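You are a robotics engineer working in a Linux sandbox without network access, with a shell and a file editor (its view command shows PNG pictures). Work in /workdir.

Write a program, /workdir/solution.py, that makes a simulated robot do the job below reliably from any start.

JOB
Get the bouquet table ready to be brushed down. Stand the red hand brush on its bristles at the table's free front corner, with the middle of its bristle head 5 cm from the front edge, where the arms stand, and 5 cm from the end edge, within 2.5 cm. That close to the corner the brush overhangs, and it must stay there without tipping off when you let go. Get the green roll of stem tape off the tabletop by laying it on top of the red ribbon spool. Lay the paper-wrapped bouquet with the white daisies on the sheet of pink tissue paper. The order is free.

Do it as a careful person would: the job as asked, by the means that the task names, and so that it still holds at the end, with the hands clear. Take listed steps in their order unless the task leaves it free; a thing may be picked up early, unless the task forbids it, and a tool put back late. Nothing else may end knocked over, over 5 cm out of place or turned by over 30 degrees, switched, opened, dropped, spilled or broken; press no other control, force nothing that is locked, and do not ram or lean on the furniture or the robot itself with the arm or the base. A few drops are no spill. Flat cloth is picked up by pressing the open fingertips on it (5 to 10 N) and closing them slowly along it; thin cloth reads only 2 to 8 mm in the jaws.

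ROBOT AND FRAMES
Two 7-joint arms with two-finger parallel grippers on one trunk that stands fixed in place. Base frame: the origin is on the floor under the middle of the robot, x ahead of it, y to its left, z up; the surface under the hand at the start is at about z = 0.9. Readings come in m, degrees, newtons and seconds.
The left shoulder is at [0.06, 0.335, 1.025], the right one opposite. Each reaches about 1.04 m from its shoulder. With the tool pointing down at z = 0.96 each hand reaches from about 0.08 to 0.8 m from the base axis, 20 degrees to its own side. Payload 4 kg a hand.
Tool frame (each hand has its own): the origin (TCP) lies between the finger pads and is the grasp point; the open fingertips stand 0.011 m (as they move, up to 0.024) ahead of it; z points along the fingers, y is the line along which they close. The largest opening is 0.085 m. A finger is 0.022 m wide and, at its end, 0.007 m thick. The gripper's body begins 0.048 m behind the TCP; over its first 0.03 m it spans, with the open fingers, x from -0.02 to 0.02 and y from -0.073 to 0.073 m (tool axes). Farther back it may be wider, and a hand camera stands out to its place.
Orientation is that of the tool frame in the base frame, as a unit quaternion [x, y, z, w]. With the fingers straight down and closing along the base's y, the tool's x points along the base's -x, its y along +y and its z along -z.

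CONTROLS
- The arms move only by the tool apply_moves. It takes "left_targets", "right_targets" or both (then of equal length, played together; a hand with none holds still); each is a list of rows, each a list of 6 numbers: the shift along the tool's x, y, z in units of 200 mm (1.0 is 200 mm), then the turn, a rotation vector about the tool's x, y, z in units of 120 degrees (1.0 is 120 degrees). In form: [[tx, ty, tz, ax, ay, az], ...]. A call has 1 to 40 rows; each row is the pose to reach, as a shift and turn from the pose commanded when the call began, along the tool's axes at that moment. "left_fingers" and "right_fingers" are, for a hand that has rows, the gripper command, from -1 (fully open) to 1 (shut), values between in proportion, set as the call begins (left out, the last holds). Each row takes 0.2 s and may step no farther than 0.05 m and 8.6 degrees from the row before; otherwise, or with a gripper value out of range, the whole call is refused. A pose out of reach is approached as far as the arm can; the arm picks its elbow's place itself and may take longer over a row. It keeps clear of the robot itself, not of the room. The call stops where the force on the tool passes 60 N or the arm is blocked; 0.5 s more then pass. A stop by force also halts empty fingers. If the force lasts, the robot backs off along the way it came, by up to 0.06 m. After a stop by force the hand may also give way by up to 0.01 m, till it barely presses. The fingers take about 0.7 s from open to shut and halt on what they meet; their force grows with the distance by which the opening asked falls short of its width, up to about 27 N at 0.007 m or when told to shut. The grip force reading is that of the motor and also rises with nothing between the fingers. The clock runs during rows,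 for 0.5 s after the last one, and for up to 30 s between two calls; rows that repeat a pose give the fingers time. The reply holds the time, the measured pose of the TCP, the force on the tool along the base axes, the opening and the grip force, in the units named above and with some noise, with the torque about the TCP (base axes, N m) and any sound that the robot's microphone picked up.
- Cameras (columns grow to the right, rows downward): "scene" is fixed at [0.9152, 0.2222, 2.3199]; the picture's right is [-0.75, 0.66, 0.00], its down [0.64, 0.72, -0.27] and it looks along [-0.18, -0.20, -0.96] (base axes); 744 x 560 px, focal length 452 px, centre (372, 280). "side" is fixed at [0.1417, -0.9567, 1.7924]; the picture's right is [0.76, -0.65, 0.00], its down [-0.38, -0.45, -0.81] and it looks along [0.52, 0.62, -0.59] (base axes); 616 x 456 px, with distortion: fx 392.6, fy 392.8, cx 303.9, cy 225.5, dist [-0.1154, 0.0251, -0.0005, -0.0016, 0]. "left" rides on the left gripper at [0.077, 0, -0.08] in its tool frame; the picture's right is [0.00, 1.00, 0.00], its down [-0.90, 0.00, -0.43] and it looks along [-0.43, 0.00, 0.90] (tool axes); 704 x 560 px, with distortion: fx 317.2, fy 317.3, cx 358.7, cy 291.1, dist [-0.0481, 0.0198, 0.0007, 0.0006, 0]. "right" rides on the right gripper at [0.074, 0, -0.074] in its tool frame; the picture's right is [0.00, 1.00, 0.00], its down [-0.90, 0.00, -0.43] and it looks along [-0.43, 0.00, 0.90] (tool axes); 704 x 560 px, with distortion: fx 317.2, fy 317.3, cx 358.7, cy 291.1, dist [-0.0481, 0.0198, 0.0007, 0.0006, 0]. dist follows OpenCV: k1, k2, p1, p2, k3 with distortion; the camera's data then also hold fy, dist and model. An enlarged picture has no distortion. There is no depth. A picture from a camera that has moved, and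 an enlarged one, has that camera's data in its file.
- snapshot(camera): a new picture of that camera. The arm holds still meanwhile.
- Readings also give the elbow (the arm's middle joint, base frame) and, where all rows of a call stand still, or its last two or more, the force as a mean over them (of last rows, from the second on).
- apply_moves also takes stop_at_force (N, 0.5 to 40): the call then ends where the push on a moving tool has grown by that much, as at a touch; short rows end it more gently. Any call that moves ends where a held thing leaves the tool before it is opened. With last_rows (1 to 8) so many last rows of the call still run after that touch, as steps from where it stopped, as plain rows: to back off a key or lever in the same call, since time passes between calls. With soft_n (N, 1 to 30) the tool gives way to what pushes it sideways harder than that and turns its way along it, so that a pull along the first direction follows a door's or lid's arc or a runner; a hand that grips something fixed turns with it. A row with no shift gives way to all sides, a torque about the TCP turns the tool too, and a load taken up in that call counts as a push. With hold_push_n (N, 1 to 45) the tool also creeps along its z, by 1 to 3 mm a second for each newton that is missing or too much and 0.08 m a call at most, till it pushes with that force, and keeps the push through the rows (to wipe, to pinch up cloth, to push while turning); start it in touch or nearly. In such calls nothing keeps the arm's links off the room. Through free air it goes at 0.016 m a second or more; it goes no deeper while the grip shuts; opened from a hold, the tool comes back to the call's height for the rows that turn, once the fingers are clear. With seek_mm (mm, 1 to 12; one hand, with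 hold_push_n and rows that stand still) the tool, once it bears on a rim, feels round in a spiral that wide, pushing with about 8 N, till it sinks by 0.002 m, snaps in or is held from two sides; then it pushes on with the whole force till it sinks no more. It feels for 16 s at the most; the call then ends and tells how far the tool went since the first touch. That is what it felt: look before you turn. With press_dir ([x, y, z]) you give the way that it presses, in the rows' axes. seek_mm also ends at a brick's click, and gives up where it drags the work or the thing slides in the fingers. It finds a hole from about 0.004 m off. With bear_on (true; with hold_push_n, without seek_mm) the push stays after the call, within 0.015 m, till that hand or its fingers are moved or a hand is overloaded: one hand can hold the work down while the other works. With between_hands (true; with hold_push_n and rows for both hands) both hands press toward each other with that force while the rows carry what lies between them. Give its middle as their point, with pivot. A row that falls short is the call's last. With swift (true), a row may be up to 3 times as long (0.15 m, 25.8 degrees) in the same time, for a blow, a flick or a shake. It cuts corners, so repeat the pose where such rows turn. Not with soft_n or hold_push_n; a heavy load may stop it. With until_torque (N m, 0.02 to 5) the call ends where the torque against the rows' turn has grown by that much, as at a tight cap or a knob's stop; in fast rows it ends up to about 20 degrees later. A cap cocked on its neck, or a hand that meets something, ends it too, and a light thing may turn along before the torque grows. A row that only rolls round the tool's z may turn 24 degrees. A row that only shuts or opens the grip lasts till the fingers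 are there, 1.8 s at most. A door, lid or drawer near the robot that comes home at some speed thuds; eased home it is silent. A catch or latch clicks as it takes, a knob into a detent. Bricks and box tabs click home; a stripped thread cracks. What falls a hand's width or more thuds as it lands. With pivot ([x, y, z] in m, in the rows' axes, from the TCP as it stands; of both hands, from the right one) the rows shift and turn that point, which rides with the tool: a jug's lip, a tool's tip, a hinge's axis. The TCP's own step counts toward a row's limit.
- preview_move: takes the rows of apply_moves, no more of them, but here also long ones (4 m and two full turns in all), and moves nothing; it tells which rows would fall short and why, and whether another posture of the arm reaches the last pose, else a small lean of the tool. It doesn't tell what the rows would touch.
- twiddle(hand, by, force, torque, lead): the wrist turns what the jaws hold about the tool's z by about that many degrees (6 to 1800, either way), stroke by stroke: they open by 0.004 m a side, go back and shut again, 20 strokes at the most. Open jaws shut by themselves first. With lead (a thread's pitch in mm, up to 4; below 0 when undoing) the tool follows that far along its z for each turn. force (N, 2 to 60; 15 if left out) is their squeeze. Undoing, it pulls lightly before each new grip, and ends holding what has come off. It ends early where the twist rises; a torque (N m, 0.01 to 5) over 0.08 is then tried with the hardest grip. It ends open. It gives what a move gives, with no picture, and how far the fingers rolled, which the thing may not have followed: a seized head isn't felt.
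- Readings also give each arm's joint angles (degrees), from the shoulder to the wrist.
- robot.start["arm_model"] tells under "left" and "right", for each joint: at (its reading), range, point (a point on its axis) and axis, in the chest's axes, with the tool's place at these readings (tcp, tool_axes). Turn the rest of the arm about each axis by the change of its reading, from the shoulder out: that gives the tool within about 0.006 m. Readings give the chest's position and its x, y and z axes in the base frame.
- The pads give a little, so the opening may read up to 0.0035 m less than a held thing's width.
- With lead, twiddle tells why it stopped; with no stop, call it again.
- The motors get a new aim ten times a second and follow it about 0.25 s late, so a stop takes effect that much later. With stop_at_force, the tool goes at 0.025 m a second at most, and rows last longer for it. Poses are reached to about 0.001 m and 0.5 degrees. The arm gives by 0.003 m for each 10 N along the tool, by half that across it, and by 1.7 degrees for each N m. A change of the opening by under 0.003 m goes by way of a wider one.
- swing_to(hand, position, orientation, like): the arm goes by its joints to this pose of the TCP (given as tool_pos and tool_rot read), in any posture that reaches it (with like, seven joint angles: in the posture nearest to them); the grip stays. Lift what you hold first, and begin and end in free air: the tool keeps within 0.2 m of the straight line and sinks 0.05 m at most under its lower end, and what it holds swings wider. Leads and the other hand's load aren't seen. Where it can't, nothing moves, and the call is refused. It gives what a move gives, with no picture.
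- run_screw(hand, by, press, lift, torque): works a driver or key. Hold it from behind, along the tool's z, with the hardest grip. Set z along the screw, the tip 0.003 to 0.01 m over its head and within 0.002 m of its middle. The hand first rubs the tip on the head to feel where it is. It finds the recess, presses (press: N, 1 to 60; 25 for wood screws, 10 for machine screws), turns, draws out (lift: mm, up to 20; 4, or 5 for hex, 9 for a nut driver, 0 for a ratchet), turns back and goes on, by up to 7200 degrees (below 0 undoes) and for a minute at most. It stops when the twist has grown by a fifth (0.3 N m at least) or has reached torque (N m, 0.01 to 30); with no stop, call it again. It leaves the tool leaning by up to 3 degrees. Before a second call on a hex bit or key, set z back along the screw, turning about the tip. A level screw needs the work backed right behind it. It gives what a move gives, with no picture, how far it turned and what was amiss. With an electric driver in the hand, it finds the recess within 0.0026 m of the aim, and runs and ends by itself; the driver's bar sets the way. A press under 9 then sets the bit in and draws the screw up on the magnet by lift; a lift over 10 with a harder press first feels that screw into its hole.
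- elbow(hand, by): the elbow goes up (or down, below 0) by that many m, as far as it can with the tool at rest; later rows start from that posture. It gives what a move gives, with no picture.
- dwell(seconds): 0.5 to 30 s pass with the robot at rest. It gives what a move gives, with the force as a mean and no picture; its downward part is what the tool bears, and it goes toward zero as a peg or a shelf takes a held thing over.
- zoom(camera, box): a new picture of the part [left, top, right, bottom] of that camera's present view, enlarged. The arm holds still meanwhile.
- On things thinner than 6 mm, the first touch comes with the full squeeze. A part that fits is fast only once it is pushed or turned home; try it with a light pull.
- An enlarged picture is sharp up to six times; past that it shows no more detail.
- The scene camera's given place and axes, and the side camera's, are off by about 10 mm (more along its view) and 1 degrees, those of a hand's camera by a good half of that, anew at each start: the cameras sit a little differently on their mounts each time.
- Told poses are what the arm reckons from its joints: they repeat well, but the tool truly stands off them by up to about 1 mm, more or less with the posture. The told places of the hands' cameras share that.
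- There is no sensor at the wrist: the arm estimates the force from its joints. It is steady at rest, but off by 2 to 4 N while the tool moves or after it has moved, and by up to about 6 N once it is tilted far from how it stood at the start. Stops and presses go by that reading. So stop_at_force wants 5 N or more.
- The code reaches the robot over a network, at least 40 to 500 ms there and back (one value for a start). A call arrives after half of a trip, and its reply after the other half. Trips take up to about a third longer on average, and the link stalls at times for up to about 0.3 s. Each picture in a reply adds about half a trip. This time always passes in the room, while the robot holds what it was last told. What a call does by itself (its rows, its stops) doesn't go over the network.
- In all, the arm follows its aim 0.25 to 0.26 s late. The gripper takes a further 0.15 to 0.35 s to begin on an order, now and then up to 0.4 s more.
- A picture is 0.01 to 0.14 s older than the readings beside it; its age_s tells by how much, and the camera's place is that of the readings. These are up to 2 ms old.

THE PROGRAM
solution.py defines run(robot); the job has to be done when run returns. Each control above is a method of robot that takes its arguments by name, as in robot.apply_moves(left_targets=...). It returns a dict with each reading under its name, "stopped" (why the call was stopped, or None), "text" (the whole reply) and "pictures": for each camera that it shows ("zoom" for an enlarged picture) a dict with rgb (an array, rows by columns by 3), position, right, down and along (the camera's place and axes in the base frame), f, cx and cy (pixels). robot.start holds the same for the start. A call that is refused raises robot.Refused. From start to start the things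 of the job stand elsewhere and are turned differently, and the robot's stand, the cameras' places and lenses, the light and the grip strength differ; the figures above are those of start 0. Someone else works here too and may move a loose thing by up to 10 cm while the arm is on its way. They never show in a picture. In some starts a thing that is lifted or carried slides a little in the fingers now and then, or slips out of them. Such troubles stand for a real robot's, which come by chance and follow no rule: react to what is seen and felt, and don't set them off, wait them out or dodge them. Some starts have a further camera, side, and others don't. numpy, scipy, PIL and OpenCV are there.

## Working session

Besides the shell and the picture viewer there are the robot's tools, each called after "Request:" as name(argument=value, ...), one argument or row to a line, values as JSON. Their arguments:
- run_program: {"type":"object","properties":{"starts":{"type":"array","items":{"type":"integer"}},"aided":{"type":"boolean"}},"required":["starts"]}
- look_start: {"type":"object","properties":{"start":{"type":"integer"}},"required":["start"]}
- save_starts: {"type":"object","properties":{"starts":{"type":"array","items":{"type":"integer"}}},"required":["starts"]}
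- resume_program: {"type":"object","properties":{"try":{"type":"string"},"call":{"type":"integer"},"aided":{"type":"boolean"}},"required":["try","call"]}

Start 0 reads:
time_s: 0.0
left_tool_pos: [0.4037, 0.4332, 1.1451]
left_tool_rot: [0.0, 1.0, 0.0, 0.0]
left_wrist_force: [0.0, 0.0, 0.0]
left_ft_torque: [0.0, 0.0, 0.0]
left_grip_width: 0.0853
left_gripper_force: 0.0
left_joint angles: [-0.9, 5.8, 18.4, 82.4, -1.8, 92.1, -160.9]
left_elbow: [0.105, 0.3359, 1.443]
right_tool_pos: [0.4598, -0.0126, 1.1454]
right_tool_rot: [0.001, 1.0, 0.0, 0.0]
right_wrist_force: [0.0, 0.0, 0.0]
right_ft_torque: [0.0, 0.0, 0.0]
right_grip_width: 0.0853
right_gripper_force: 0.1
right_joint angles: [34.9, 29.0, -7.3, 49.9, 3.6, 101.2, 139.4]
right_elbow: [0.2299, -0.218, 1.3929]
chest position: [-0.0001, 0.0001, 1.0249]
chest axes: [[1.0, -0.0002, 0.0], [0.0002, 1.0, 0.0], [0.0, 0.0, 1.0]]
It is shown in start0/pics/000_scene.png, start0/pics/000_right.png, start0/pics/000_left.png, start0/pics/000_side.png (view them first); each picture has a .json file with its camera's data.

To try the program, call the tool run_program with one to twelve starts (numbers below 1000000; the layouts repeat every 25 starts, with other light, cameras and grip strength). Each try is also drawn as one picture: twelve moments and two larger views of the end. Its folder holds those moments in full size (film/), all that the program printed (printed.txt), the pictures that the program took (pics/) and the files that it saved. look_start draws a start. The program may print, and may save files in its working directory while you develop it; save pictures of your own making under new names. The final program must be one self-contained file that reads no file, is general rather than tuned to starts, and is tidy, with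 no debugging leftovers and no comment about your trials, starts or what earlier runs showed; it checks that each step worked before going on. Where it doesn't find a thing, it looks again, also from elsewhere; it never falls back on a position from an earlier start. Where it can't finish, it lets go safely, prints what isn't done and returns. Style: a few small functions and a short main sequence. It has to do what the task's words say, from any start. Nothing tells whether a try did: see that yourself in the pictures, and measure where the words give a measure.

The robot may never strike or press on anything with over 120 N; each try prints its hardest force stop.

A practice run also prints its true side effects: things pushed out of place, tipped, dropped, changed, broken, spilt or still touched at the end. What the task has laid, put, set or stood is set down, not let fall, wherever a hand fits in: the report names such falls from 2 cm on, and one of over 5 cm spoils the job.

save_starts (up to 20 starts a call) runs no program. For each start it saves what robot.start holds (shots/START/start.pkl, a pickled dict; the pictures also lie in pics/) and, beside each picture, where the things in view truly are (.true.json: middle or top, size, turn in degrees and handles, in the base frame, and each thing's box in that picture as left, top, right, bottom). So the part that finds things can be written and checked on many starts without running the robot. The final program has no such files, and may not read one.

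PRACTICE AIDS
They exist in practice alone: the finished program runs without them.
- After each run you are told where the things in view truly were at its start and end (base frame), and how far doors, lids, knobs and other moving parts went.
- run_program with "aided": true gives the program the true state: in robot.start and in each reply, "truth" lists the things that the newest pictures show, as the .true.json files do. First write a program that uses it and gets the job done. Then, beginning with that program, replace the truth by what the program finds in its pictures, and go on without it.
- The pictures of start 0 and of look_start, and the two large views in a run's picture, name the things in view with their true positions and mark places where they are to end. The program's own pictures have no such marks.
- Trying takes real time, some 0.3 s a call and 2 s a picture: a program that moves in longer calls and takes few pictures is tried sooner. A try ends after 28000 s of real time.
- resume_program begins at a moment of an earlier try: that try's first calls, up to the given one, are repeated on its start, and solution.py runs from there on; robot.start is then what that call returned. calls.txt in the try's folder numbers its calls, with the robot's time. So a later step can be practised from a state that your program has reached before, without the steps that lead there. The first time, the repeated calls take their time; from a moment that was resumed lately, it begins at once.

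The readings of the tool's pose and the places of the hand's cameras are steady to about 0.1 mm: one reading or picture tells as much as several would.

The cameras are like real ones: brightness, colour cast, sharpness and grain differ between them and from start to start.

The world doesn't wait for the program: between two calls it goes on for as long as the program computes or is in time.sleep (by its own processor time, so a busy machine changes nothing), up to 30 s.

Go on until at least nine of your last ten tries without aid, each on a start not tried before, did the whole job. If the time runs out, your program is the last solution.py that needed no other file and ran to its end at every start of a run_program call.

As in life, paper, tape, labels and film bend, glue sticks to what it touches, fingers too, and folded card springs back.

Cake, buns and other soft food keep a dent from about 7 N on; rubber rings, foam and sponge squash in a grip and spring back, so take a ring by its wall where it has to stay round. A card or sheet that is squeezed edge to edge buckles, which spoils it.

```bash
cd /workdir; ls -laR . | head -50; for f in start0/pics/*.json; do echo $f; cat $f; echo; done; nproc; python3 -c "import cv2, numpy, scipy; print(cv2.__version__, numpy.__version__, scipy.__version__)"
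```

```text
.:
total 16
drwxr-xr-x  4 agent agent 4096 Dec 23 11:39 .
drwxr-xr-x 22 root  root  4096 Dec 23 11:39 ..
drwxr-xr-x  2 agent agent 4096 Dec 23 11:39 pics
drwxr-xr-x  3 agent agent 4096 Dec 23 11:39 start0

./pics:
total 8
drwxr-xr-x 2 agent agent 4096 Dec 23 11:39 .
drwxr-xr-x 4 agent agent 4096 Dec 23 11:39 ..

./start0:
total 12
drwxr-xr-x 3 agent agent 4096 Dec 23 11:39 .
drwxr-xr-x 4 agent agent 4096 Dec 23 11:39 ..
drwxr-xr-x 2 agent agent 4096 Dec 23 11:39 pics

./start0/pics:
total 2272
drwxr-xr-x 2 agent agent   4096 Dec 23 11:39 .
drwxr-xr-x 3 agent agent   4096 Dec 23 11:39 ..
-rw-r--r-- 1 agent agent    274 Jan  1  1970 000_left.json
-rw-r--r-- 1 agent agent 547510 Jan  1  1970 000_left.png
-rw-r--r-- 1 agent agent    272 Jan  1  1970 000_right.json
-rw-r--r-- 1 agent agent 582429 Jan  1  1970 000_right.png
-rw-r--r-- 1 agent agent    195 Jan  1  1970 000_scene.json
-rw-r--r-- 1 agent agent 686988 Jan  1  1970 000_scene.png
-rw-r--r-- 1 agent agent    275 Jan  1  1970 000_side.json
-rw-r--r-- 1 agent agent 475894 Jan  1  1970 000_side.png
start0/pics/000_left.json
{"position": [0.3267, 0.4335, 1.2245], "right": [-0.0002, 1.0, -0.0001], "down": [0.9027, 0.0003, 0.4303], "along": [0.4303, 0.0001, -0.9027], "f": 317.2, "cx": 358.7, "cy": 291.1, "fy": 317.3, "dist": [-0.0481, 0.0198, 0.0007, 0.0006, 0], "model": "radial", "age_s": 0.049}
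start0/pics/000_right.json
{"position": [0.3848, -0.0122, 1.2196], "right": [0.0008, 1.0, 0.0], "down": [0.9027, -0.0008, 0.4302], "along": [0.4302, -0.0003, -0.9027], "f": 317.2, "cx": 358.7, "cy": 291.1, "fy": 317.3, "dist": [-0.0481, 0.0198, 0.0007, 0.0006, 0], "model": "radial", "age_s": 0.049}
start0/pics/000_scene.json
{"position": [0.9152, 0.2222, 2.3199], "right": [-0.7513, 0.66, 0.0], "down": [0.6362, 0.7243, -0.2658], "along": [-0.1754, -0.1997, -0.964], "f": 451.7, "cx": 372.0, "cy": 280.0, "age_s": 0.048}
start0/pics/000_side.json
{"position": [0.1417, -0.9567, 1.7924], "right": [0.7621, -0.6475, 0.0], "down": [-0.382, -0.4496, -0.8074], "along": [0.5228, 0.6153, -0.59], "f": 392.6, "cx": 303.9, "cy": 225.5, "fy": 392.8, "dist": [-0.1154, 0.0251, -0.0005, -0.0016, 0], "model": "radial", "age_s": 0.03}
2
4.12.0 2.3.5 1.16.1
```

View /workdir/start0/pics/000_scene.png

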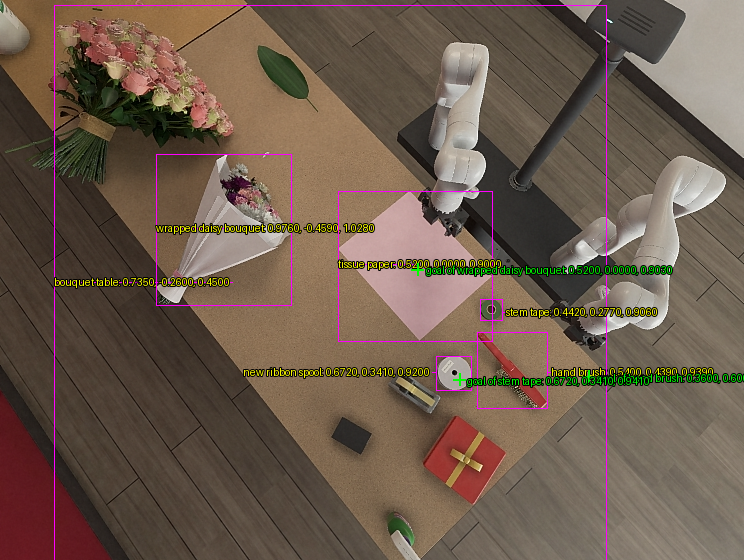

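View /workdir/start0/pics/000_right.png

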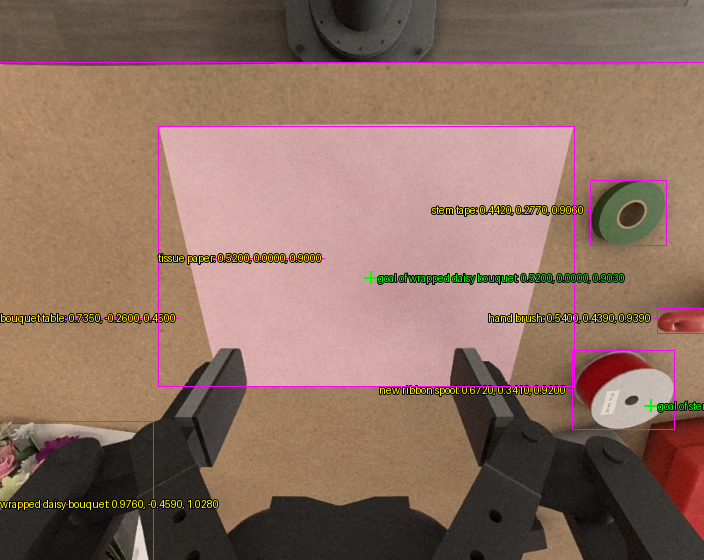

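View /workdir/start0/pics/000_left.png

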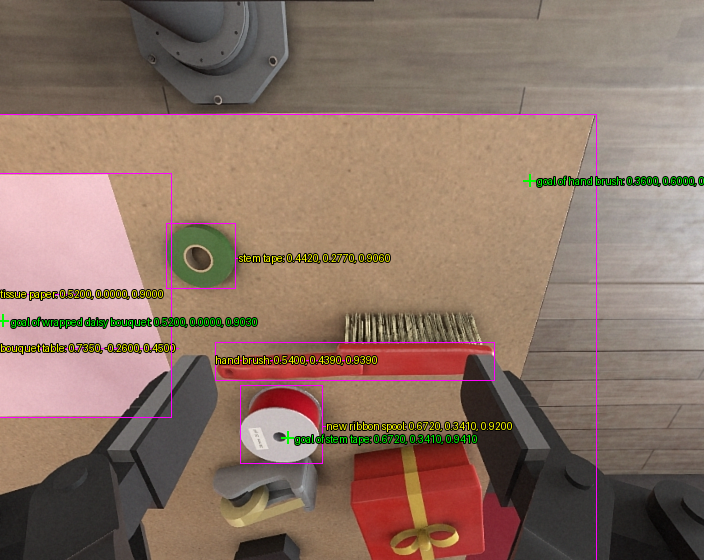

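View /workdir/start0/pics/000_side.png

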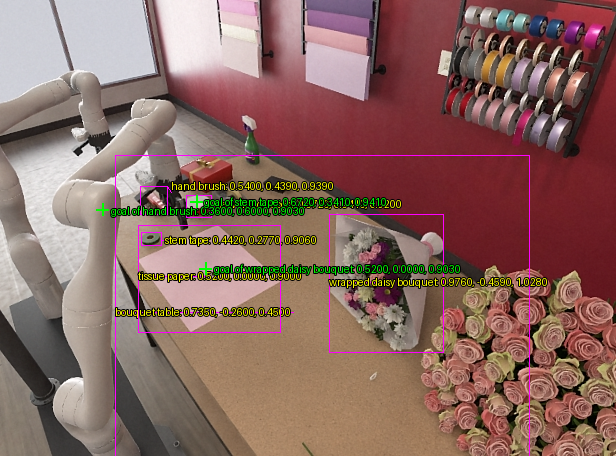

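Request:
save_starts(
  starts=[0,1,2,3,4,5,6,7,8,9,10,11,12],
)

```text
shots/0: start.pkl, pics/000_scene.true.json, pics/000_right.true.json, pics/000_left.true.json, pics/000_side.true.json
shots/1: start.pkl, pics/000_scene.true.json, pics/000_right.true.json, pics/000_left.true.json, pics/000_side.true.json
shots/2: start.pkl, pics/000_scene.true.json, pics/000_right.true.json, pics/000_left.true.json, pics/000_side.true.json
shots/3: start.pkl, pics/000_scene.true.json, pics/000_right.true.json, pics/000_left.true.json, pics/000_side.true.json
shots/4: start.pkl, pics/000_scene.true.json, pics/000_right.true.json, pics/000_left.true.json, pics/000_side.true.json
shots/5: start.pkl, pics/000_scene.true.json, pics/000_right.true.json, pics/000_left.true.json, pics/000_side.true.json
shots/6: start.pkl, pics/000_scene.true.json, pics/000_right.true.json, pics/000_left.true.json, pics/000_side.true.json
shots/7: start.pkl, pics/000_scene.true.json, pics/000_right.true.json, pics/000_left.true.json, pics/000_side.true.json
shots/8: start.pkl, pics/000_scene.true.json, pics/000_right.true.json, pics/000_left.true.json, pics/000_side.true.json
shots/9: start.pkl, pics/000_scene.true.json, pics/000_right.true.json, pics/000_left.true.json, pics/000_side.true.json
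shots/10: start.pkl, pics/000_scene.true.json, pics/000_right.true.json, pics/000_left.true.json, pics/000_side.true.json
shots/11: start.pkl, pics/000_scene.true.json, pics/000_right.true.json, pics/000_left.true.json, pics/000_side.true.json
shots/12: start.pkl, pics/000_scene.true.json, pics/000_right.true.json, pics/000_left.true.json, pics/000_side.true.json
```

```bash
cd /workdir; ls -R shots/0; cat shots/0/pics/000_scene.true.json; echo; python3 -c "
import pickle
s=pickle.load(open('shots/0/start.pkl','rb'))
for k,v in s.items():
    if k=='pictures':
        for c,p in v.items(): print(c,{a:(b.shape if hasattr(b,'shape') and b.ndim>1 else b) for a,b in p.items()})
    else: print(k,v)
"
```

```text
shots/0:
pics
start.pkl

shots/0/pics:
000_left.json
000_left.png
000_left.true.json
000_right.json
000_right.png
000_right.true.json
000_scene.json
000_scene.png
000_scene.true.json
000_side.json
000_side.png
000_side.true.json
{"time_s": 0.0, "things": [{"name": "hand brush", "centre": [0.54, 0.439, 0.939], "size": [0.284, 0.036, 0.078], "yaw": 90.0, "tilt": 0, "foot_top_z": [0.9, 0.978], "handles": [[0.54, 0.354, 0.963]], "box": [477, 332, 547, 408]}, {"name": "bouquet table", "centre": [0.735, -0.26, 0.45], "size": [1.828, 0.85, 0.9], "yaw": -90.0, "tilt": 0, "foot_top_z": [0.0, 0.9], "box": [54, 5, 606, 560]}, {"name": "stem tape", "centre": [0.442, 0.277, 0.906], "size": [0.066, 0.066, 0.013], "yaw": -68.0, "tilt": 0, "foot_top_z": [0.9, 0.913], "box": [480, 299, 502, 320]}, {"name": "new ribbon spool", "centre": [0.672, 0.341, 0.92], "size": [0.1, 0.1, 0.04], "yaw": -173.0, "tilt": 0, "foot_top_z": [0.9, 0.94], "box": [436, 356, 471, 390]}, {"name": "wrapped daisy bouquet", "centre": [0.976, -0.459, 1.028], "size": [0.403, 0.495, 0.263], "yaw": -90.0, "tilt":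 1, "foot_top_z": [0.893, 1.163], "box": [156, 154, 291, 305]}, {"name": "tissue paper", "centre": [0.52, 0.0, 0.9], "corners": [[0.68, -0.2, 0.9], [0.68, 0.2, 0.9], [0.36, 0.2, 0.9], [0.36, -0.2, 0.9]], "top_z": 0.9, "own_corners": [[0.36, 0.2, 0.9], [0.36, -0.2, 0.9], [0.68, -0.2, 0.9], [0.68, 0.2, 0.9]], "lies_open": 1.0, "box": [338, 191, 492, 341]}]}
stopped None
text time_s: 0.0
left_tool_pos: [0.4037, 0.4332, 1.1451]
left_tool_rot: [0.0, 1.0, 0.0, 0.0]
left_wrist_force: [0.0, 0.0, 0.0]
left_ft_torque: [0.0, 0.0, 0.0]
left_grip_width: 0.0853
left_gripper_force: 0.0
left_joint angles: [-0.9, 5.8, 18.4, 82.4, -1.8, 92.1, -160.9]
left_elbow: [0.105, 0.3359, 1.443]
right_tool_pos: [0.4598, -0.0126, 1.1454]
right_tool_rot: [0.001, 1.0, 0.0, 0.0]
right_wrist_force: [0.0, 0.0, 0.0]
right_ft_torque: [0.0, 0.0, 0.0]
right_grip_width: 0.0853
right_gripper_force: 0.1
right_joint angles: [34.9, 29.0, -7.3, 49.9, 3.6, 101.2, 139.4]
right_elbow: [0.2299, -0.218, 1.3929]
chest position: [-0.0001, 0.0001, 1.0249]
chest axes: [[1.0, -0.0002, 0.0], [0.0002, 1.0, 0.0], [0.0, 0.0, 1.0]]
time_s 0.0
left_tool_pos [0.4037, 0.4332, 1.1451]
left_tool_rot [0.0, 1.0, 0.0, 0.0]
left_wrist_force [0.0, 0.0, 0.0]
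left_ft_torque [0.0, 0.0, 0.0]
left_grip_width 0.0853
left_gripper_force 0.0
left_joint angles [-0.9, 5.8, 18.4, 82.4, -1.8, 92.1, -160.9]
left_elbow [0.105, 0.3359, 1.443]
right_tool_pos [0.4598, -0.0126, 1.1454]
right_tool_rot [0.001, 1.0, 0.0, 0.0]
right_wrist_force [0.0, 0.0, 0.0]
right_ft_torque [0.0, 0.0, 0.0]
right_grip_width 0.0853
right_gripper_force 0.1
right_joint angles [34.9, 29.0, -7.3, 49.9, 3.6, 101.2, 139.4]
right_elbow [0.2299, -0.218, 1.3929]
chest position [-0.0001, 0.0001, 1.0249]
chest axes [[1.0, -0.0002, 0.0], [0.0002, 1.0, 0.0], [0.0, 0.0, 1.0]]
scene {'position': array([0.9152, 0.2222, 2.3199]), 'right': array([-0.7513,  0.66  ,  0.    ]), 'down': array([ 0.6362,  0.7243, -0.2658]), 'along': array([-0.1754, -0.1997, -0.964 ]), 'f': 451.7, 'cx': 372.0, 'cy': 280.0, 'age_s': 0.048, 'rgb': (560, 744, 3)}
right {'position': array([ 0.3848, -0.0122,  1.2196]), 'right': array([8.e-04, 1.e+00, 0.e+00]), 'down': array([ 9.027e-01, -8.000e-04,  4.302e-01]), 'along': array([ 4.302e-01, -3.000e-04, -9.027e-01]), 'f': 317.2, 'cx': 358.7, 'cy': 291.1, 'fy': 317.3, 'dist': array([-0.0481,  0.0198,  0.0007,  0.0006,  0.    ]), 'model': 'radial', 'age_s': 0.049, 'rgb': (560, 704, 3)}
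left {'position': array([0.3267, 0.4335, 1.2245]), 'right': array([-2.e-04,  1.e+00, -1.e-04]), 'down': array([9.027e-01, 3.000e-04, 4.303e-01]), 'along': array([ 4.303e-01,  1.000e-04, -9.027e-01]), 'f': 317.2, 'cx': 358.7, 'cy': 291.1, 'fy': 317.3, 'dist': array([-0.0481,  0.0198,  0.0007,  0.0006,  0.    ]), 'model': 'radial', 'age_s': 0.049, 'rgb': (560, 704, 3)}
side {'position': array([ 0.1417, -0.9567,  1.7924]), 'right': array([ 0.7621, -0.6475,  0.    ]), 'down': array([-0.382 , -0.4496, -0.8074]), 'along': array([ 0.5228,  0.6153, -0.59  ]), 'f': 392.6, 'cx': 303.9, 'cy': 225.5, 'fy': 392.8, 'dist': array([-0.1154,  0.0251, -0.0005, -0.0016,  0.    ]), 'model': 'radial', 'age_s': 0.03, 'rgb': (456, 616, 3)}
arm_model {'left': {'at': [-0.93, 5.81, 18.4, 82.35, -1.84, 92.1, -160.86], 'range': [[-175.0, 175.0], [-126.0, 126.0], [-175.0, 175.0], [2.0, 145.0], [-175.0, 175.0], [-117.0, 117.0], [-175.0, 175.0]], 'point': [[0.06, 0.33, -0.1284], [0.0599, 0.3354, 0.0], [0.0811, 0.3421, 0.2093], [0.1045, 0.3364, 0.4184], [0.3034, 0.3988, 0.4259], [0.4034, 0.4334, 0.4299], [0.4035, 0.4332, 0.2624]], 'axis': [[0.0, 0.0, -1.0], [-0.0162, 0.9999, 0.0], [0.1013, 0.0016, 0.9949], [-0.3293, 0.9437, 0.032], [0.9439, 0.3281, 0.0372], [-0.3284, 0.9446, -0.0001], [0.0004, 0.0001, -1.0]], 'slides': [False, False, False, False, False, False, False], 'tcp': [0.4036, 0.4333, 0.1204], 'tool_axes': [[-1.0, -0.0004, -0.0004], [-0.0004, 1.0, 0.0001], [0.0004, 0.0001, -1.0]]}, 'right': {'at': [34.89, 29.0, -7.29, 49.94, 3.59, 101.22, 139.39], 'range': [[-175.0, 175.0], [-126.0, 126.0], [-175.0, 175.0], [2.0, 145.0], [-175.0, 175.0], [-117.0, 117.0], [-175.0, 175.0]], 'point': [[0.06, -0.33, -0.1284], [0.0631, -0.3344, 0.0], [0.1504, -0.2813, 0.184], [0.2299, -0.2182, 0.3684], [0.3809, -0.0804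, 0.4094], [0.4598, -0.0127, 0.43], [0.4597, -0.0125, 0.2626]], 'axis': [[0.0, 0.0, 1.0], [-0.572, 0.8202, 0.0], [-0.3977, -0.2773, -0.8746], [-0.6584, 0.7502, 0.0615], [-0.7451, -0.6379, -0.1948], [-0.6504, 0.7596, 0.0], [-0.0001, -0.0002, 1.0]], 'slides': [False, False, False, False, False, False, False], 'tcp': [0.4597, -0.0125, 0.1205], 'tool_axes': [[-1.0, 0.0007, -0.0001], [0.0007, 1.0, 0.0002], [0.0001, 0.0002, -1.0]]}}
```

```bash
cd /workdir; python3 -c "
import json
for i in range(13):
    t=json.load(open(f'shots/{i}/pics/000_scene.true.json'))
    print(i)
    for o in (t if isinstance(t,list) else t.get('things',t)):
        print('  ',{k:v for k,v in o.items() if k!='box'})
"
```

```text
0
   {'name': 'hand brush', 'centre': [0.54, 0.439, 0.939], 'size': [0.284, 0.036, 0.078], 'yaw': 90.0, 'tilt': 0, 'foot_top_z': [0.9, 0.978], 'handles': [[0.54, 0.354, 0.963]]}
   {'name': 'bouquet table', 'centre': [0.735, -0.26, 0.45], 'size': [1.828, 0.85, 0.9], 'yaw': -90.0, 'tilt': 0, 'foot_top_z': [0.0, 0.9]}
   {'name': 'stem tape', 'centre': [0.442, 0.277, 0.906], 'size': [0.066, 0.066, 0.013], 'yaw': -68.0, 'tilt': 0, 'foot_top_z': [0.9, 0.913]}
   {'name': 'new ribbon spool', 'centre': [0.672, 0.341, 0.92], 'size': [0.1, 0.1, 0.04], 'yaw': -173.0, 'tilt': 0, 'foot_top_z': [0.9, 0.94]}
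   {'name': 'wrapped daisy bouquet', 'centre': [0.976, -0.459, 1.028], 'size': [0.403, 0.495, 0.263], 'yaw': -90.0, 'tilt': 1, 'foot_top_z': [0.893, 1.163]}
   {'name': 'tissue paper', 'centre': [0.52, 0.0, 0.9], 'corners': [[0.68, -0.2, 0.9], [0.68, 0.2, 0.9], [0.36, 0.2, 0.9], [0.36, -0.2, 0.9]], 'top_z': 0.9, 'own_corners': [[0.36, 0.2, 0.9], [0.36, -0.2, 0.9], [0.68, -0.2, 0.9], [0.68, 0.2, 0.9]], 'lies_open': 1.0}
1
   {'name': 'hand brush', 'centre': [0.49, 0.389, 0.939], 'size': [0.284, 0.036, 0.078], 'yaw': 90.0, 'tilt': 0, 'foot_top_z': [0.9, 0.978], 'handles': [[0.49, 0.304, 0.963]]}
   {'name': 'bouquet table', 'centre': [0.685, -0.31, 0.45], 'size': [1.828, 0.85, 0.9], 'yaw': -90.0, 'tilt': 0, 'foot_top_z': [0.0, 0.9]}
   {'name': 'stem tape', 'centre': [0.377, 0.211, 0.906], 'size': [0.066, 0.066, 0.013], 'yaw': -97.0, 'tilt': 0, 'foot_top_z': [0.9, 0.913]}
   {'name': 'new ribbon spool', 'centre': [0.589, 0.339, 0.92], 'size': [0.1, 0.1, 0.04], 'yaw': 149.0, 'tilt': 0, 'foot_top_z': [0.9, 0.94]}
   {'name': 'wrapped daisy bouquet', 'centre': [0.926, -0.509, 1.028], 'size': [0.403, 0.495, 0.263], 'yaw': -90.0, 'tilt': 1, 'foot_top_z': [0.893, 1.163]}
   {'name': 'tissue paper', 'centre': [0.47, -0.05, 0.9], 'corners': [[0.63, -0.25, 0.9], [0.63, 0.15, 0.9], [0.31, 0.15, 0.9], [0.31, -0.25, 0.9]], 'top_z': 0.9, 'own_corners': [[0.31, 0.15, 0.9], [0.31, -0.25, 0.9], [0.63, -0.25, 0.9], [0.63, 0.15, 0.9]], 'lies_open': 1.0}
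2
   {'name': 'hand brush', 'centre': [0.49, 0.389, 0.939], 'size': [0.284, 0.036, 0.078], 'yaw': 90.0, 'tilt': 0, 'foot_top_z': [0.9, 0.978], 'handles': [[0.49, 0.304, 0.963]]}
   {'name': 'bouquet table', 'centre': [0.685, -0.31, 0.45], 'size': [1.828, 0.85, 0.9], 'yaw': -90.0, 'tilt': 0, 'foot_top_z': [0.0, 0.9]}
   {'name': 'stem tape', 'centre': [0.35, 0.217, 0.906], 'size': [0.066, 0.066, 0.013], 'yaw': 101.0, 'tilt': 0, 'foot_top_z': [0.9, 0.913]}
   {'name': 'new ribbon spool', 'centre': [0.603, 0.29, 0.92], 'size': [0.1, 0.1, 0.04], 'yaw': -56.0, 'tilt': 0, 'foot_top_z': [0.9, 0.94]}
   {'name': 'wrapped daisy bouquet', 'centre': [0.926, -0.509, 1.028], 'size': [0.403, 0.495, 0.263], 'yaw': -90.0, 'tilt': 1, 'foot_top_z': [0.893, 1.163]}
   {'name': 'tissue paper', 'centre': [0.47, -0.05, 0.9], 'corners': [[0.63, -0.25, 0.9], [0.63, 0.15, 0.9], [0.31, 0.15, 0.9], [0.31, -0.25, 0.9]], 'top_z': 0.9, 'own_corners': [[0.31, 0.15, 0.9], [0.31, -0.25, 0.9], [0.63, -0.25, 0.9], [0.63, 0.15, 0.9]], 'lies_open': 1.0}
3
   {'name': 'hand brush', 'centre': [0.39, 0.389, 0.939], 'size': [0.284, 0.036, 0.078], 'yaw': 90.0, 'tilt': 0, 'foot_top_z': [0.9, 0.978], 'handles': [[0.39, 0.304, 0.963]]}
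   {'name': 'bouquet table', 'centre': [0.585, -0.31, 0.45], 'size': [1.828, 0.85, 0.9], 'yaw': -90.0, 'tilt': 0, 'foot_top_z': [0.0, 0.9]}
   {'name': 'stem tape', 'centre': [0.303, 0.232, 0.906], 'size': [0.066, 0.066, 0.013], 'yaw': -43.0, 'tilt': 0, 'foot_top_z': [0.9, 0.913]}
   {'name': 'new ribbon spool', 'centre': [0.505, 0.299, 0.92], 'size': [0.1, 0.1, 0.04], 'yaw': -15.0, 'tilt': 0, 'foot_top_z': [0.9, 0.94]}
   {'name': 'wrapped daisy bouquet', 'centre': [0.826, -0.509, 1.028], 'size': [0.403, 0.495, 0.263], 'yaw': -90.0, 'tilt': 1, 'foot_top_z': [0.893, 1.163]}
   {'name': 'tissue paper', 'centre': [0.37, -0.05, 0.9], 'corners': [[0.53, -0.25, 0.9], [0.53, 0.15, 0.9], [0.21, 0.15, 0.9], [0.21, -0.25, 0.9]], 'top_z': 0.9, 'own_corners': [[0.21, 0.15, 0.9], [0.21, -0.25, 0.9], [0.53, -0.25, 0.9], [0.53, 0.15, 0.9]], 'lies_open': 1.0}
   {'name': 'box lid', 'centre': [0.67, 0.48, 0.972], 'size': [0.169, 0.169, 0.052], 'yaw': -78.0, 'tilt': 0, 'foot_top_z': [0.946, 0.998]}
   {'name': 'tape dispenser', 'centre': [0.65, 0.25, 0.936], 'size': [0.15, 0.058, 0.072], 'yaw': -75.0, 'tilt': 0, 'foot_top_z': [0.9, 0.972]}
   {'name': 'gift box', 'centre': [0.67, 0.48, 0.936], 'size': [0.161, 0.161, 0.072], 'yaw': -78.0, 'tilt': 0, 'foot_top_z': [0.9, 0.972]}
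4
   {'name': 'hand brush', 'centre': [0.39, 0.389, 0.939], 'size': [0.284, 0.036, 0.078], 'yaw': 90.0, 'tilt': 0, 'foot_top_z': [0.9, 0.978], 'handles': [[0.39, 0.304, 0.963]]}
   {'name': 'bouquet table', 'centre': [0.585, -0.31, 0.45], 'size': [1.828, 0.85, 0.9], 'yaw': -90.0, 'tilt': 0, 'foot_top_z': [0.0, 0.9]}
   {'name': 'stem tape', 'centre': [0.219, 0.217, 0.906], 'size': [0.066, 0.066, 0.013], 'yaw': -50.0, 'tilt': 0, 'foot_top_z': [0.9, 0.913]}
   {'name': 'new ribbon spool', 'centre': [0.53, 0.283, 0.92], 'size': [0.1, 0.1, 0.04], 'yaw': -169.0, 'tilt': 0, 'foot_top_z': [0.9, 0.94]}
   {'name': 'wrapped daisy bouquet', 'centre': [0.826, -0.509, 1.028], 'size': [0.403, 0.495, 0.263], 'yaw': -90.0, 'tilt': 1, 'foot_top_z': [0.893, 1.163]}
   {'name': 'tissue paper', 'centre': [0.37, -0.05, 0.9], 'corners': [[0.53, -0.25, 0.9], [0.53, 0.15, 0.9], [0.21, 0.15, 0.9], [0.21, -0.25, 0.9]], 'top_z': 0.9, 'own_corners': [[0.21, 0.15, 0.9], [0.21, -0.25, 0.9], [0.53, -0.25, 0.9], [0.53, 0.15, 0.9]], 'lies_open': 1.0}
   {'name': 'tape dispenser', 'centre': [0.65, 0.25, 0.936], 'size': [0.15, 0.058, 0.072], 'yaw': -75.0, 'tilt': 0, 'foot_top_z': [0.9, 0.972]}
5
   {'name': 'hand brush', 'centre': [0.39, 0.289, 0.939], 'size': [0.284, 0.036, 0.078], 'yaw': 90.0, 'tilt': 0, 'foot_top_z': [0.9, 0.978], 'handles': [[0.39, 0.204, 0.963]]}
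   {'name': 'bouquet table', 'centre': [0.585, -0.41, 0.45], 'size': [1.828, 0.85, 0.9], 'yaw': -90.0, 'tilt': 0, 'foot_top_z': [0.0, 0.9]}
   {'name': 'stem tape', 'centre': [0.269, 0.122, 0.906], 'size': [0.066, 0.066, 0.013], 'yaw': 57.0, 'tilt': 0, 'foot_top_z': [0.9, 0.913]}
   {'name': 'new ribbon spool', 'centre': [0.496, 0.18, 0.92], 'size': [0.1, 0.1, 0.04], 'yaw': -65.0, 'tilt': 0, 'foot_top_z': [0.9, 0.94]}
   {'name': 'wrapped daisy bouquet', 'centre': [0.826, -0.609, 1.028], 'size': [0.403, 0.495, 0.263], 'yaw': -90.0, 'tilt': 1, 'foot_top_z': [0.893, 1.163]}
   {'name': 'tissue paper', 'centre': [0.37, -0.15, 0.9], 'corners': [[0.53, -0.35, 0.9], [0.53, 0.05, 0.9], [0.21, 0.05, 0.9], [0.21, -0.35, 0.9]], 'top_z': 0.9, 'own_corners': [[0.21, 0.05, 0.9], [0.21, -0.35, 0.9], [0.53, -0.35, 0.9], [0.53, 0.05, 0.9]], 'lies_open': 1.0}
   {'name': 'box lid', 'centre': [0.67, 0.38, 0.972], 'size': [0.169, 0.169, 0.052], 'yaw': -78.0, 'tilt': 0, 'foot_top_z': [0.946, 0.998]}
   {'name': 'tape dispenser', 'centre': [0.65, 0.15, 0.936], 'size': [0.15, 0.058, 0.072], 'yaw': -75.0, 'tilt': 0, 'foot_top_z': [0.9, 0.972]}
   {'name': 'gift box', 'centre': [0.67, 0.38, 0.936], 'size': [0.161, 0.161, 0.072], 'yaw': -78.0, 'tilt': 0, 'foot_top_z': [0.9, 0.972]}
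6
   {'name': 'hand brush', 'centre': [0.44, 0.339, 0.939], 'size': [0.284, 0.036, 0.078], 'yaw': 90.0, 'tilt': 0, 'foot_top_z': [0.9, 0.978], 'handles': [[0.44, 0.254, 0.963]]}
   {'name': 'bouquet table', 'centre': [0.635, -0.36, 0.45], 'size': [1.828, 0.85, 0.9], 'yaw': -90.0, 'tilt': 0, 'foot_top_z': [0.0, 0.9]}
   {'name': 'stem tape', 'centre': [0.337, 0.212, 0.906], 'size': [0.066, 0.066, 0.013], 'yaw': -27.0, 'tilt': 0, 'foot_top_z': [0.9, 0.913]}
   {'name': 'new ribbon spool', 'centre': [0.548, 0.292, 0.92], 'size': [0.1, 0.1, 0.04], 'yaw': 84.0, 'tilt': 0, 'foot_top_z': [0.9, 0.94]}
   {'name': 'wrapped daisy bouquet', 'centre': [0.876, -0.559, 1.028], 'size': [0.403, 0.495, 0.263], 'yaw': -90.0, 'tilt': 1, 'foot_top_z': [0.893, 1.163]}
   {'name': 'tissue paper', 'centre': [0.42, -0.1, 0.9], 'corners': [[0.58, -0.3, 0.9], [0.58, 0.1, 0.9], [0.26, 0.1, 0.9], [0.26, -0.3, 0.9]], 'top_z': 0.9, 'own_corners': [[0.26, 0.1, 0.9], [0.26, -0.3, 0.9], [0.58, -0.3, 0.9], [0.58, 0.1, 0.9]], 'lies_open': 1.0}
   {'name': 'tape dispenser', 'centre': [0.7, 0.2, 0.936], 'size': [0.15, 0.058, 0.072], 'yaw': -75.0, 'tilt': 0, 'foot_top_z': [0.9, 0.972]}
7
   {'name': 'hand brush', 'centre': [0.39, 0.389, 0.939], 'size': [0.284, 0.036, 0.078], 'yaw': 90.0, 'tilt': 0, 'foot_top_z': [0.9, 0.978], 'handles': [[0.39, 0.304, 0.963]]}
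   {'name': 'bouquet table', 'centre': [0.585, -0.31, 0.45], 'size': [1.828, 0.85, 0.9], 'yaw': -90.0, 'tilt': 0, 'foot_top_z': [0.0, 0.9]}
   {'name': 'stem tape', 'centre': [0.316, 0.302, 0.906], 'size': [0.066, 0.066, 0.013], 'yaw': -95.0, 'tilt': 0, 'foot_top_z': [0.9, 0.913]}
   {'name': 'new ribbon spool', 'centre': [0.486, 0.534, 0.92], 'size': [0.1, 0.1, 0.04], 'yaw': -91.0, 'tilt': 0, 'foot_top_z': [0.9, 0.94]}
   {'name': 'wrapped daisy bouquet', 'centre': [0.826, -0.509, 1.028], 'size': [0.403, 0.495, 0.263], 'yaw': -90.0, 'tilt': 1, 'foot_top_z': [0.893, 1.163]}
   {'name': 'tissue paper', 'centre': [0.37, -0.05, 0.9], 'corners': [[0.53, -0.25, 0.9], [0.53, 0.15, 0.9], [0.21, 0.15, 0.9], [0.21, -0.25, 0.9]], 'top_z': 0.9, 'own_corners': [[0.21, 0.15, 0.9], [0.21, -0.25, 0.9], [0.53, -0.25, 0.9], [0.53, 0.15, 0.9]], 'lies_open': 1.0}
   {'name': 'box lid', 'centre': [0.67, 0.48, 0.972], 'size': [0.169, 0.169, 0.052], 'yaw': -78.0, 'tilt': 0, 'foot_top_z': [0.946, 0.998]}
   {'name': 'gift box', 'centre': [0.67, 0.48, 0.936], 'size': [0.161, 0.161, 0.072], 'yaw': -78.0, 'tilt': 0, 'foot_top_z': [0.9, 0.972]}
   {'name': 'tape dispenser', 'centre': [0.65, 0.25, 0.936], 'size': [0.15, 0.058, 0.072], 'yaw': -75.0, 'tilt': 0, 'foot_top_z': [0.9, 0.972]}
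8
   {'name': 'hand brush', 'centre': [0.39, 0.389, 0.939], 'size': [0.284, 0.036, 0.078], 'yaw': 90.0, 'tilt': 0, 'foot_top_z': [0.9, 0.978], 'handles': [[0.39, 0.304, 0.963]]}
   {'name': 'bouquet table', 'centre': [0.585, -0.31, 0.45], 'size': [1.828, 0.85, 0.9], 'yaw': -90.0, 'tilt': 0, 'foot_top_z': [0.0, 0.9]}
   {'name': 'stem tape', 'centre': [0.222, 0.278, 0.906], 'size': [0.066, 0.066, 0.013], 'yaw': -152.0, 'tilt': 0, 'foot_top_z': [0.9, 0.913]}
   {'name': 'new ribbon spool', 'centre': [0.504, 0.311, 0.92], 'size': [0.1, 0.1, 0.04], 'yaw': -166.0, 'tilt': 0, 'foot_top_z': [0.9, 0.94]}
   {'name': 'wrapped daisy bouquet', 'centre': [0.826, -0.509, 1.028], 'size': [0.403, 0.495, 0.263], 'yaw': -90.0, 'tilt': 1, 'foot_top_z': [0.893, 1.163]}
   {'name': 'tissue paper', 'centre': [0.37, -0.05, 0.9], 'corners': [[0.53, -0.25, 0.9], [0.53, 0.15, 0.9], [0.21, 0.15, 0.9], [0.21, -0.25, 0.9]], 'top_z': 0.9, 'own_corners': [[0.21, 0.15, 0.9], [0.21, -0.25, 0.9], [0.53, -0.25, 0.9], [0.53, 0.15, 0.9]], 'lies_open': 1.0}
   {'name': 'box lid', 'centre': [0.67, 0.48, 0.972], 'size': [0.169, 0.169, 0.052], 'yaw': -78.0, 'tilt': 0, 'foot_top_z': [0.946, 0.998]}
   {'name': 'gift box', 'centre': [0.67, 0.48, 0.936], 'size': [0.161, 0.161, 0.072], 'yaw': -78.0, 'tilt': 0, 'foot_top_z': [0.9, 0.972]}
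   {'name': 'tape dispenser', 'centre': [0.65, 0.25, 0.936], 'size': [0.15, 0.058, 0.072], 'yaw': -75.0, 'tilt': 0, 'foot_top_z': [0.9, 0.972]}
9
   {'name': 'hand brush', 'centre': [0.39, 0.489, 0.939], 'size': [0.284, 0.036, 0.078], 'yaw': 90.0, 'tilt': 0, 'foot_top_z': [0.9, 0.978], 'handles': [[0.39, 0.404, 0.963]]}
   {'name': 'bouquet table', 'centre': [0.585, -0.21, 0.45], 'size': [1.828, 0.85, 0.9], 'yaw': -90.0, 'tilt': 0, 'foot_top_z': [0.0, 0.9]}
   {'name': 'stem tape', 'centre': [0.314, 0.349, 0.906], 'size': [0.066, 0.066, 0.013], 'yaw': 108.0, 'tilt': 0, 'foot_top_z': [0.9, 0.913]}
   {'name': 'new ribbon spool', 'centre': [0.496, 0.532, 0.92], 'size': [0.1, 0.1, 0.04], 'yaw': -89.0, 'tilt': 0, 'foot_top_z': [0.9, 0.94]}
   {'name': 'wrapped daisy bouquet', 'centre': [0.826, -0.408, 1.028], 'size': [0.403, 0.495, 0.263], 'yaw': -90.0, 'tilt': 1, 'foot_top_z': [0.893, 1.163]}
   {'name': 'tissue paper', 'centre': [0.37, 0.05, 0.9], 'corners': [[0.53, -0.15, 0.9], [0.53, 0.25, 0.9], [0.21, 0.25, 0.9], [0.21, -0.15, 0.9]], 'top_z': 0.9, 'own_corners': [[0.21, 0.25, 0.9], [0.21, -0.15, 0.9], [0.53, -0.15, 0.9], [0.53, 0.25, 0.9]], 'lies_open': 1.0}
   {'name': 'box lid', 'centre': [0.67, 0.58, 0.972], 'size': [0.169, 0.169, 0.052], 'yaw': -78.0, 'tilt': 0, 'foot_top_z': [0.946, 0.998]}
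   {'name': 'tape dispenser', 'centre': [0.65, 0.35, 0.936], 'size': [0.15, 0.058, 0.072], 'yaw': -75.0, 'tilt': 0, 'foot_top_z': [0.9, 0.972]}
   {'name': 'gift box', 'centre': [0.67, 0.58, 0.936], 'size': [0.161, 0.161, 0.072], 'yaw': -78.0, 'tilt': 0, 'foot_top_z': [0.9, 0.972]}
10
   {'name': 'hand brush', 'centre': [0.54, 0.389, 0.939], 'size': [0.284, 0.036, 0.078], 'yaw': 90.0, 'tilt': 0, 'foot_top_z': [0.9, 0.978], 'handles': [[0.54, 0.304, 0.963]]}
   {'name': 'bouquet table', 'centre': [0.735, -0.31, 0.45], 'size': [1.828, 0.85, 0.9], 'yaw': -90.0, 'tilt': 0, 'foot_top_z': [0.0, 0.9]}
   {'name': 'stem tape', 'centre': [0.366, 0.32, 0.906], 'size': [0.066, 0.066, 0.013], 'yaw': -115.0, 'tilt': 0, 'foot_top_z': [0.9, 0.913]}
   {'name': 'new ribbon spool', 'centre': [0.623, 0.472, 0.92], 'size': [0.1, 0.1, 0.04], 'yaw': -92.0, 'tilt': 0, 'foot_top_z': [0.9, 0.94]}
   {'name': 'wrapped daisy bouquet', 'centre': [0.976, -0.508, 1.028], 'size': [0.403, 0.495, 0.263], 'yaw': -90.0, 'tilt': 1, 'foot_top_z': [0.893, 1.163]}
   {'name': 'tissue paper', 'centre': [0.52, -0.05, 0.9], 'corners': [[0.68, -0.25, 0.9], [0.68, 0.15, 0.9], [0.36, 0.15, 0.9], [0.36, -0.25, 0.9]], 'top_z': 0.9, 'own_corners': [[0.36, 0.15, 0.9], [0.36, -0.25, 0.9], [0.68, -0.25, 0.9], [0.68, 0.15, 0.9]], 'lies_open': 1.0}
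11
   {'name': 'hand brush', 'centre': [0.39, 0.389, 0.939], 'size': [0.284, 0.036, 0.078], 'yaw': 90.0, 'tilt': 0, 'foot_top_z': [0.9, 0.978], 'handles': [[0.39, 0.304, 0.963]]}
   {'name': 'bouquet table', 'centre': [0.585, -0.31, 0.45], 'size': [1.828, 0.85, 0.9], 'yaw': -90.0, 'tilt': 0, 'foot_top_z': [0.0, 0.9]}
   {'name': 'stem tape', 'centre': [0.311, 0.248, 0.906], 'size': [0.066, 0.066, 0.013], 'yaw': -55.0, 'tilt': 0, 'foot_top_z': [0.9, 0.913]}
   {'name': 'new ribbon spool', 'centre': [0.483, 0.412, 0.92], 'size': [0.1, 0.1, 0.04], 'yaw': -101.0, 'tilt': 0, 'foot_top_z': [0.9, 0.94]}
   {'name': 'wrapped daisy bouquet', 'centre': [0.826, -0.508, 1.028], 'size': [0.403, 0.495, 0.263], 'yaw': -90.0, 'tilt': 1, 'foot_top_z': [0.893, 1.163]}
   {'name': 'tissue paper', 'centre': [0.37, -0.05, 0.9], 'corners': [[0.53, -0.25, 0.9], [0.53, 0.15, 0.9], [0.21, 0.15, 0.9], [0.21, -0.25, 0.9]], 'top_z': 0.9, 'own_corners': [[0.21, 0.15, 0.9], [0.21, -0.25, 0.9], [0.53, -0.25, 0.9], [0.53, 0.15, 0.9]], 'lies_open': 1.0}
   {'name': 'box lid', 'centre': [0.67, 0.48, 0.972], 'size': [0.169, 0.169, 0.052], 'yaw': -78.0, 'tilt': 0, 'foot_top_z': [0.946, 0.998]}
   {'name': 'gift box', 'centre': [0.67, 0.48, 0.936], 'size': [0.161, 0.161, 0.072], 'yaw': -78.0, 'tilt': 0, 'foot_top_z': [0.9, 0.972]}
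   {'name': 'tape dispenser', 'centre': [0.65, 0.25, 0.936], 'size': [0.15, 0.058, 0.072], 'yaw': -75.0, 'tilt': 0, 'foot_top_z': [0.9, 0.972]}
12
   {'name': 'hand brush', 'centre': [0.39, 0.289, 0.939], 'size': [0.284, 0.036, 0.078], 'yaw': 90.0, 'tilt': 0, 'foot_top_z': [0.9, 0.978], 'handles': [[0.39, 0.204, 0.963]]}
   {'name': 'bouquet table', 'centre': [0.585, -0.41, 0.45], 'size': [1.828, 0.85, 0.9], 'yaw': -90.0, 'tilt': 0, 'foot_top_z': [0.0, 0.9]}
   {'name': 'stem tape', 'centre': [0.254, 0.129, 0.906], 'size': [0.066, 0.066, 0.013], 'yaw': 78.0, 'tilt': 0, 'foot_top_z': [0.9, 0.913]}
   {'name': 'new ribbon spool', 'centre': [0.497, 0.166, 0.92], 'size': [0.1, 0.1, 0.04], 'yaw': -173.0, 'tilt': 0, 'foot_top_z': [0.9, 0.94]}
   {'name': 'wrapped daisy bouquet', 'centre': [0.826, -0.609, 1.028], 'size': [0.403, 0.495, 0.263], 'yaw': -90.0, 'tilt': 1, 'foot_top_z': [0.893, 1.163]}
   {'name': 'tissue paper', 'centre': [0.37, -0.15, 0.9], 'corners': [[0.53, -0.35, 0.9], [0.53, 0.05, 0.9], [0.21, 0.05, 0.9], [0.21, -0.35, 0.9]], 'top_z': 0.9, 'own_corners': [[0.21, 0.05, 0.9], [0.21, -0.35, 0.9], [0.53, -0.35, 0.9], [0.53, 0.05, 0.9]], 'lies_open': 1.0}
   {'name': 'tape dispenser', 'centre': [0.65, 0.15, 0.936], 'size': [0.15, 0.058, 0.072], 'yaw': -75.0, 'tilt': 0, 'foot_top_z': [0.9, 0.972]}
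   {'name': 'box lid', 'centre': [0.67, 0.38, 0.972], 'size': [0.169, 0.169, 0.052], 'yaw': -78.0, 'tilt': 0, 'foot_top_z': [0.946, 0.998]}
   {'name': 'gift box', 'centre': [0.67, 0.38, 0.936], 'size': [0.161, 0.161, 0.072], 'yaw': -78.0, 'tilt': 0, 'foot_top_z': [0.9, 0.972]}
```

```bash
cd /workdir; mkdir -p dev; cat > dev/montage.py <<'E'
import sys, cv2, numpy as np
def montage(files,out,cols=3,w=620):
    ims=[]
    for f in files:
        im=cv2.imread(f) if isinstance(f,str) else f
        h=int(w*560/704)
        s=min(w/im.shape[1],h/im.shape[0])
        im=cv2.resize(im,None,fx=s,fy=s,interpolation=cv2.INTER_AREA)
        c=np.zeros((h,w,3),np.uint8); c[:im.shape[0],:im.shape[1]]=im[:h,:w]
        if isinstance(f,str): cv2.putText(c,f[-40:],(5,15),0,0.5,(0,255,255),1)
        ims.append(c)
    while len(ims)%cols: ims.append(np.zeros_like(ims[0]))
    cv2.imwrite(out,np.vstack([np.hstack(ims[i:i+cols]) for i in range(0,len(ims),cols)]))
if __name__=='__main__':
    montage(sys.argv[4:],sys.argv[1],int(sys.argv[2]),int(sys.argv[3]))
E
python3 dev/montage.py pics/m_scene.png 3 620 shots/{1,2,3,4,5,6,7,8,9}/pics/000_scene.png
python3 dev/montage.py pics/m_left.png 3 620 shots/{1,2,3,4,5,6,7,8,9}/pics/000_left.png
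python3 dev/montage.py pics/m_right.png 3 620 shots/{1,2,3,4,5,6,7,8,9}/pics/000_right.png
python3 dev/montage.py pics/m_side.png 3 620 shots/{1,2,3,4,5,6,7,8,9}/pics/000_side.png
```

```text
(no output)
```

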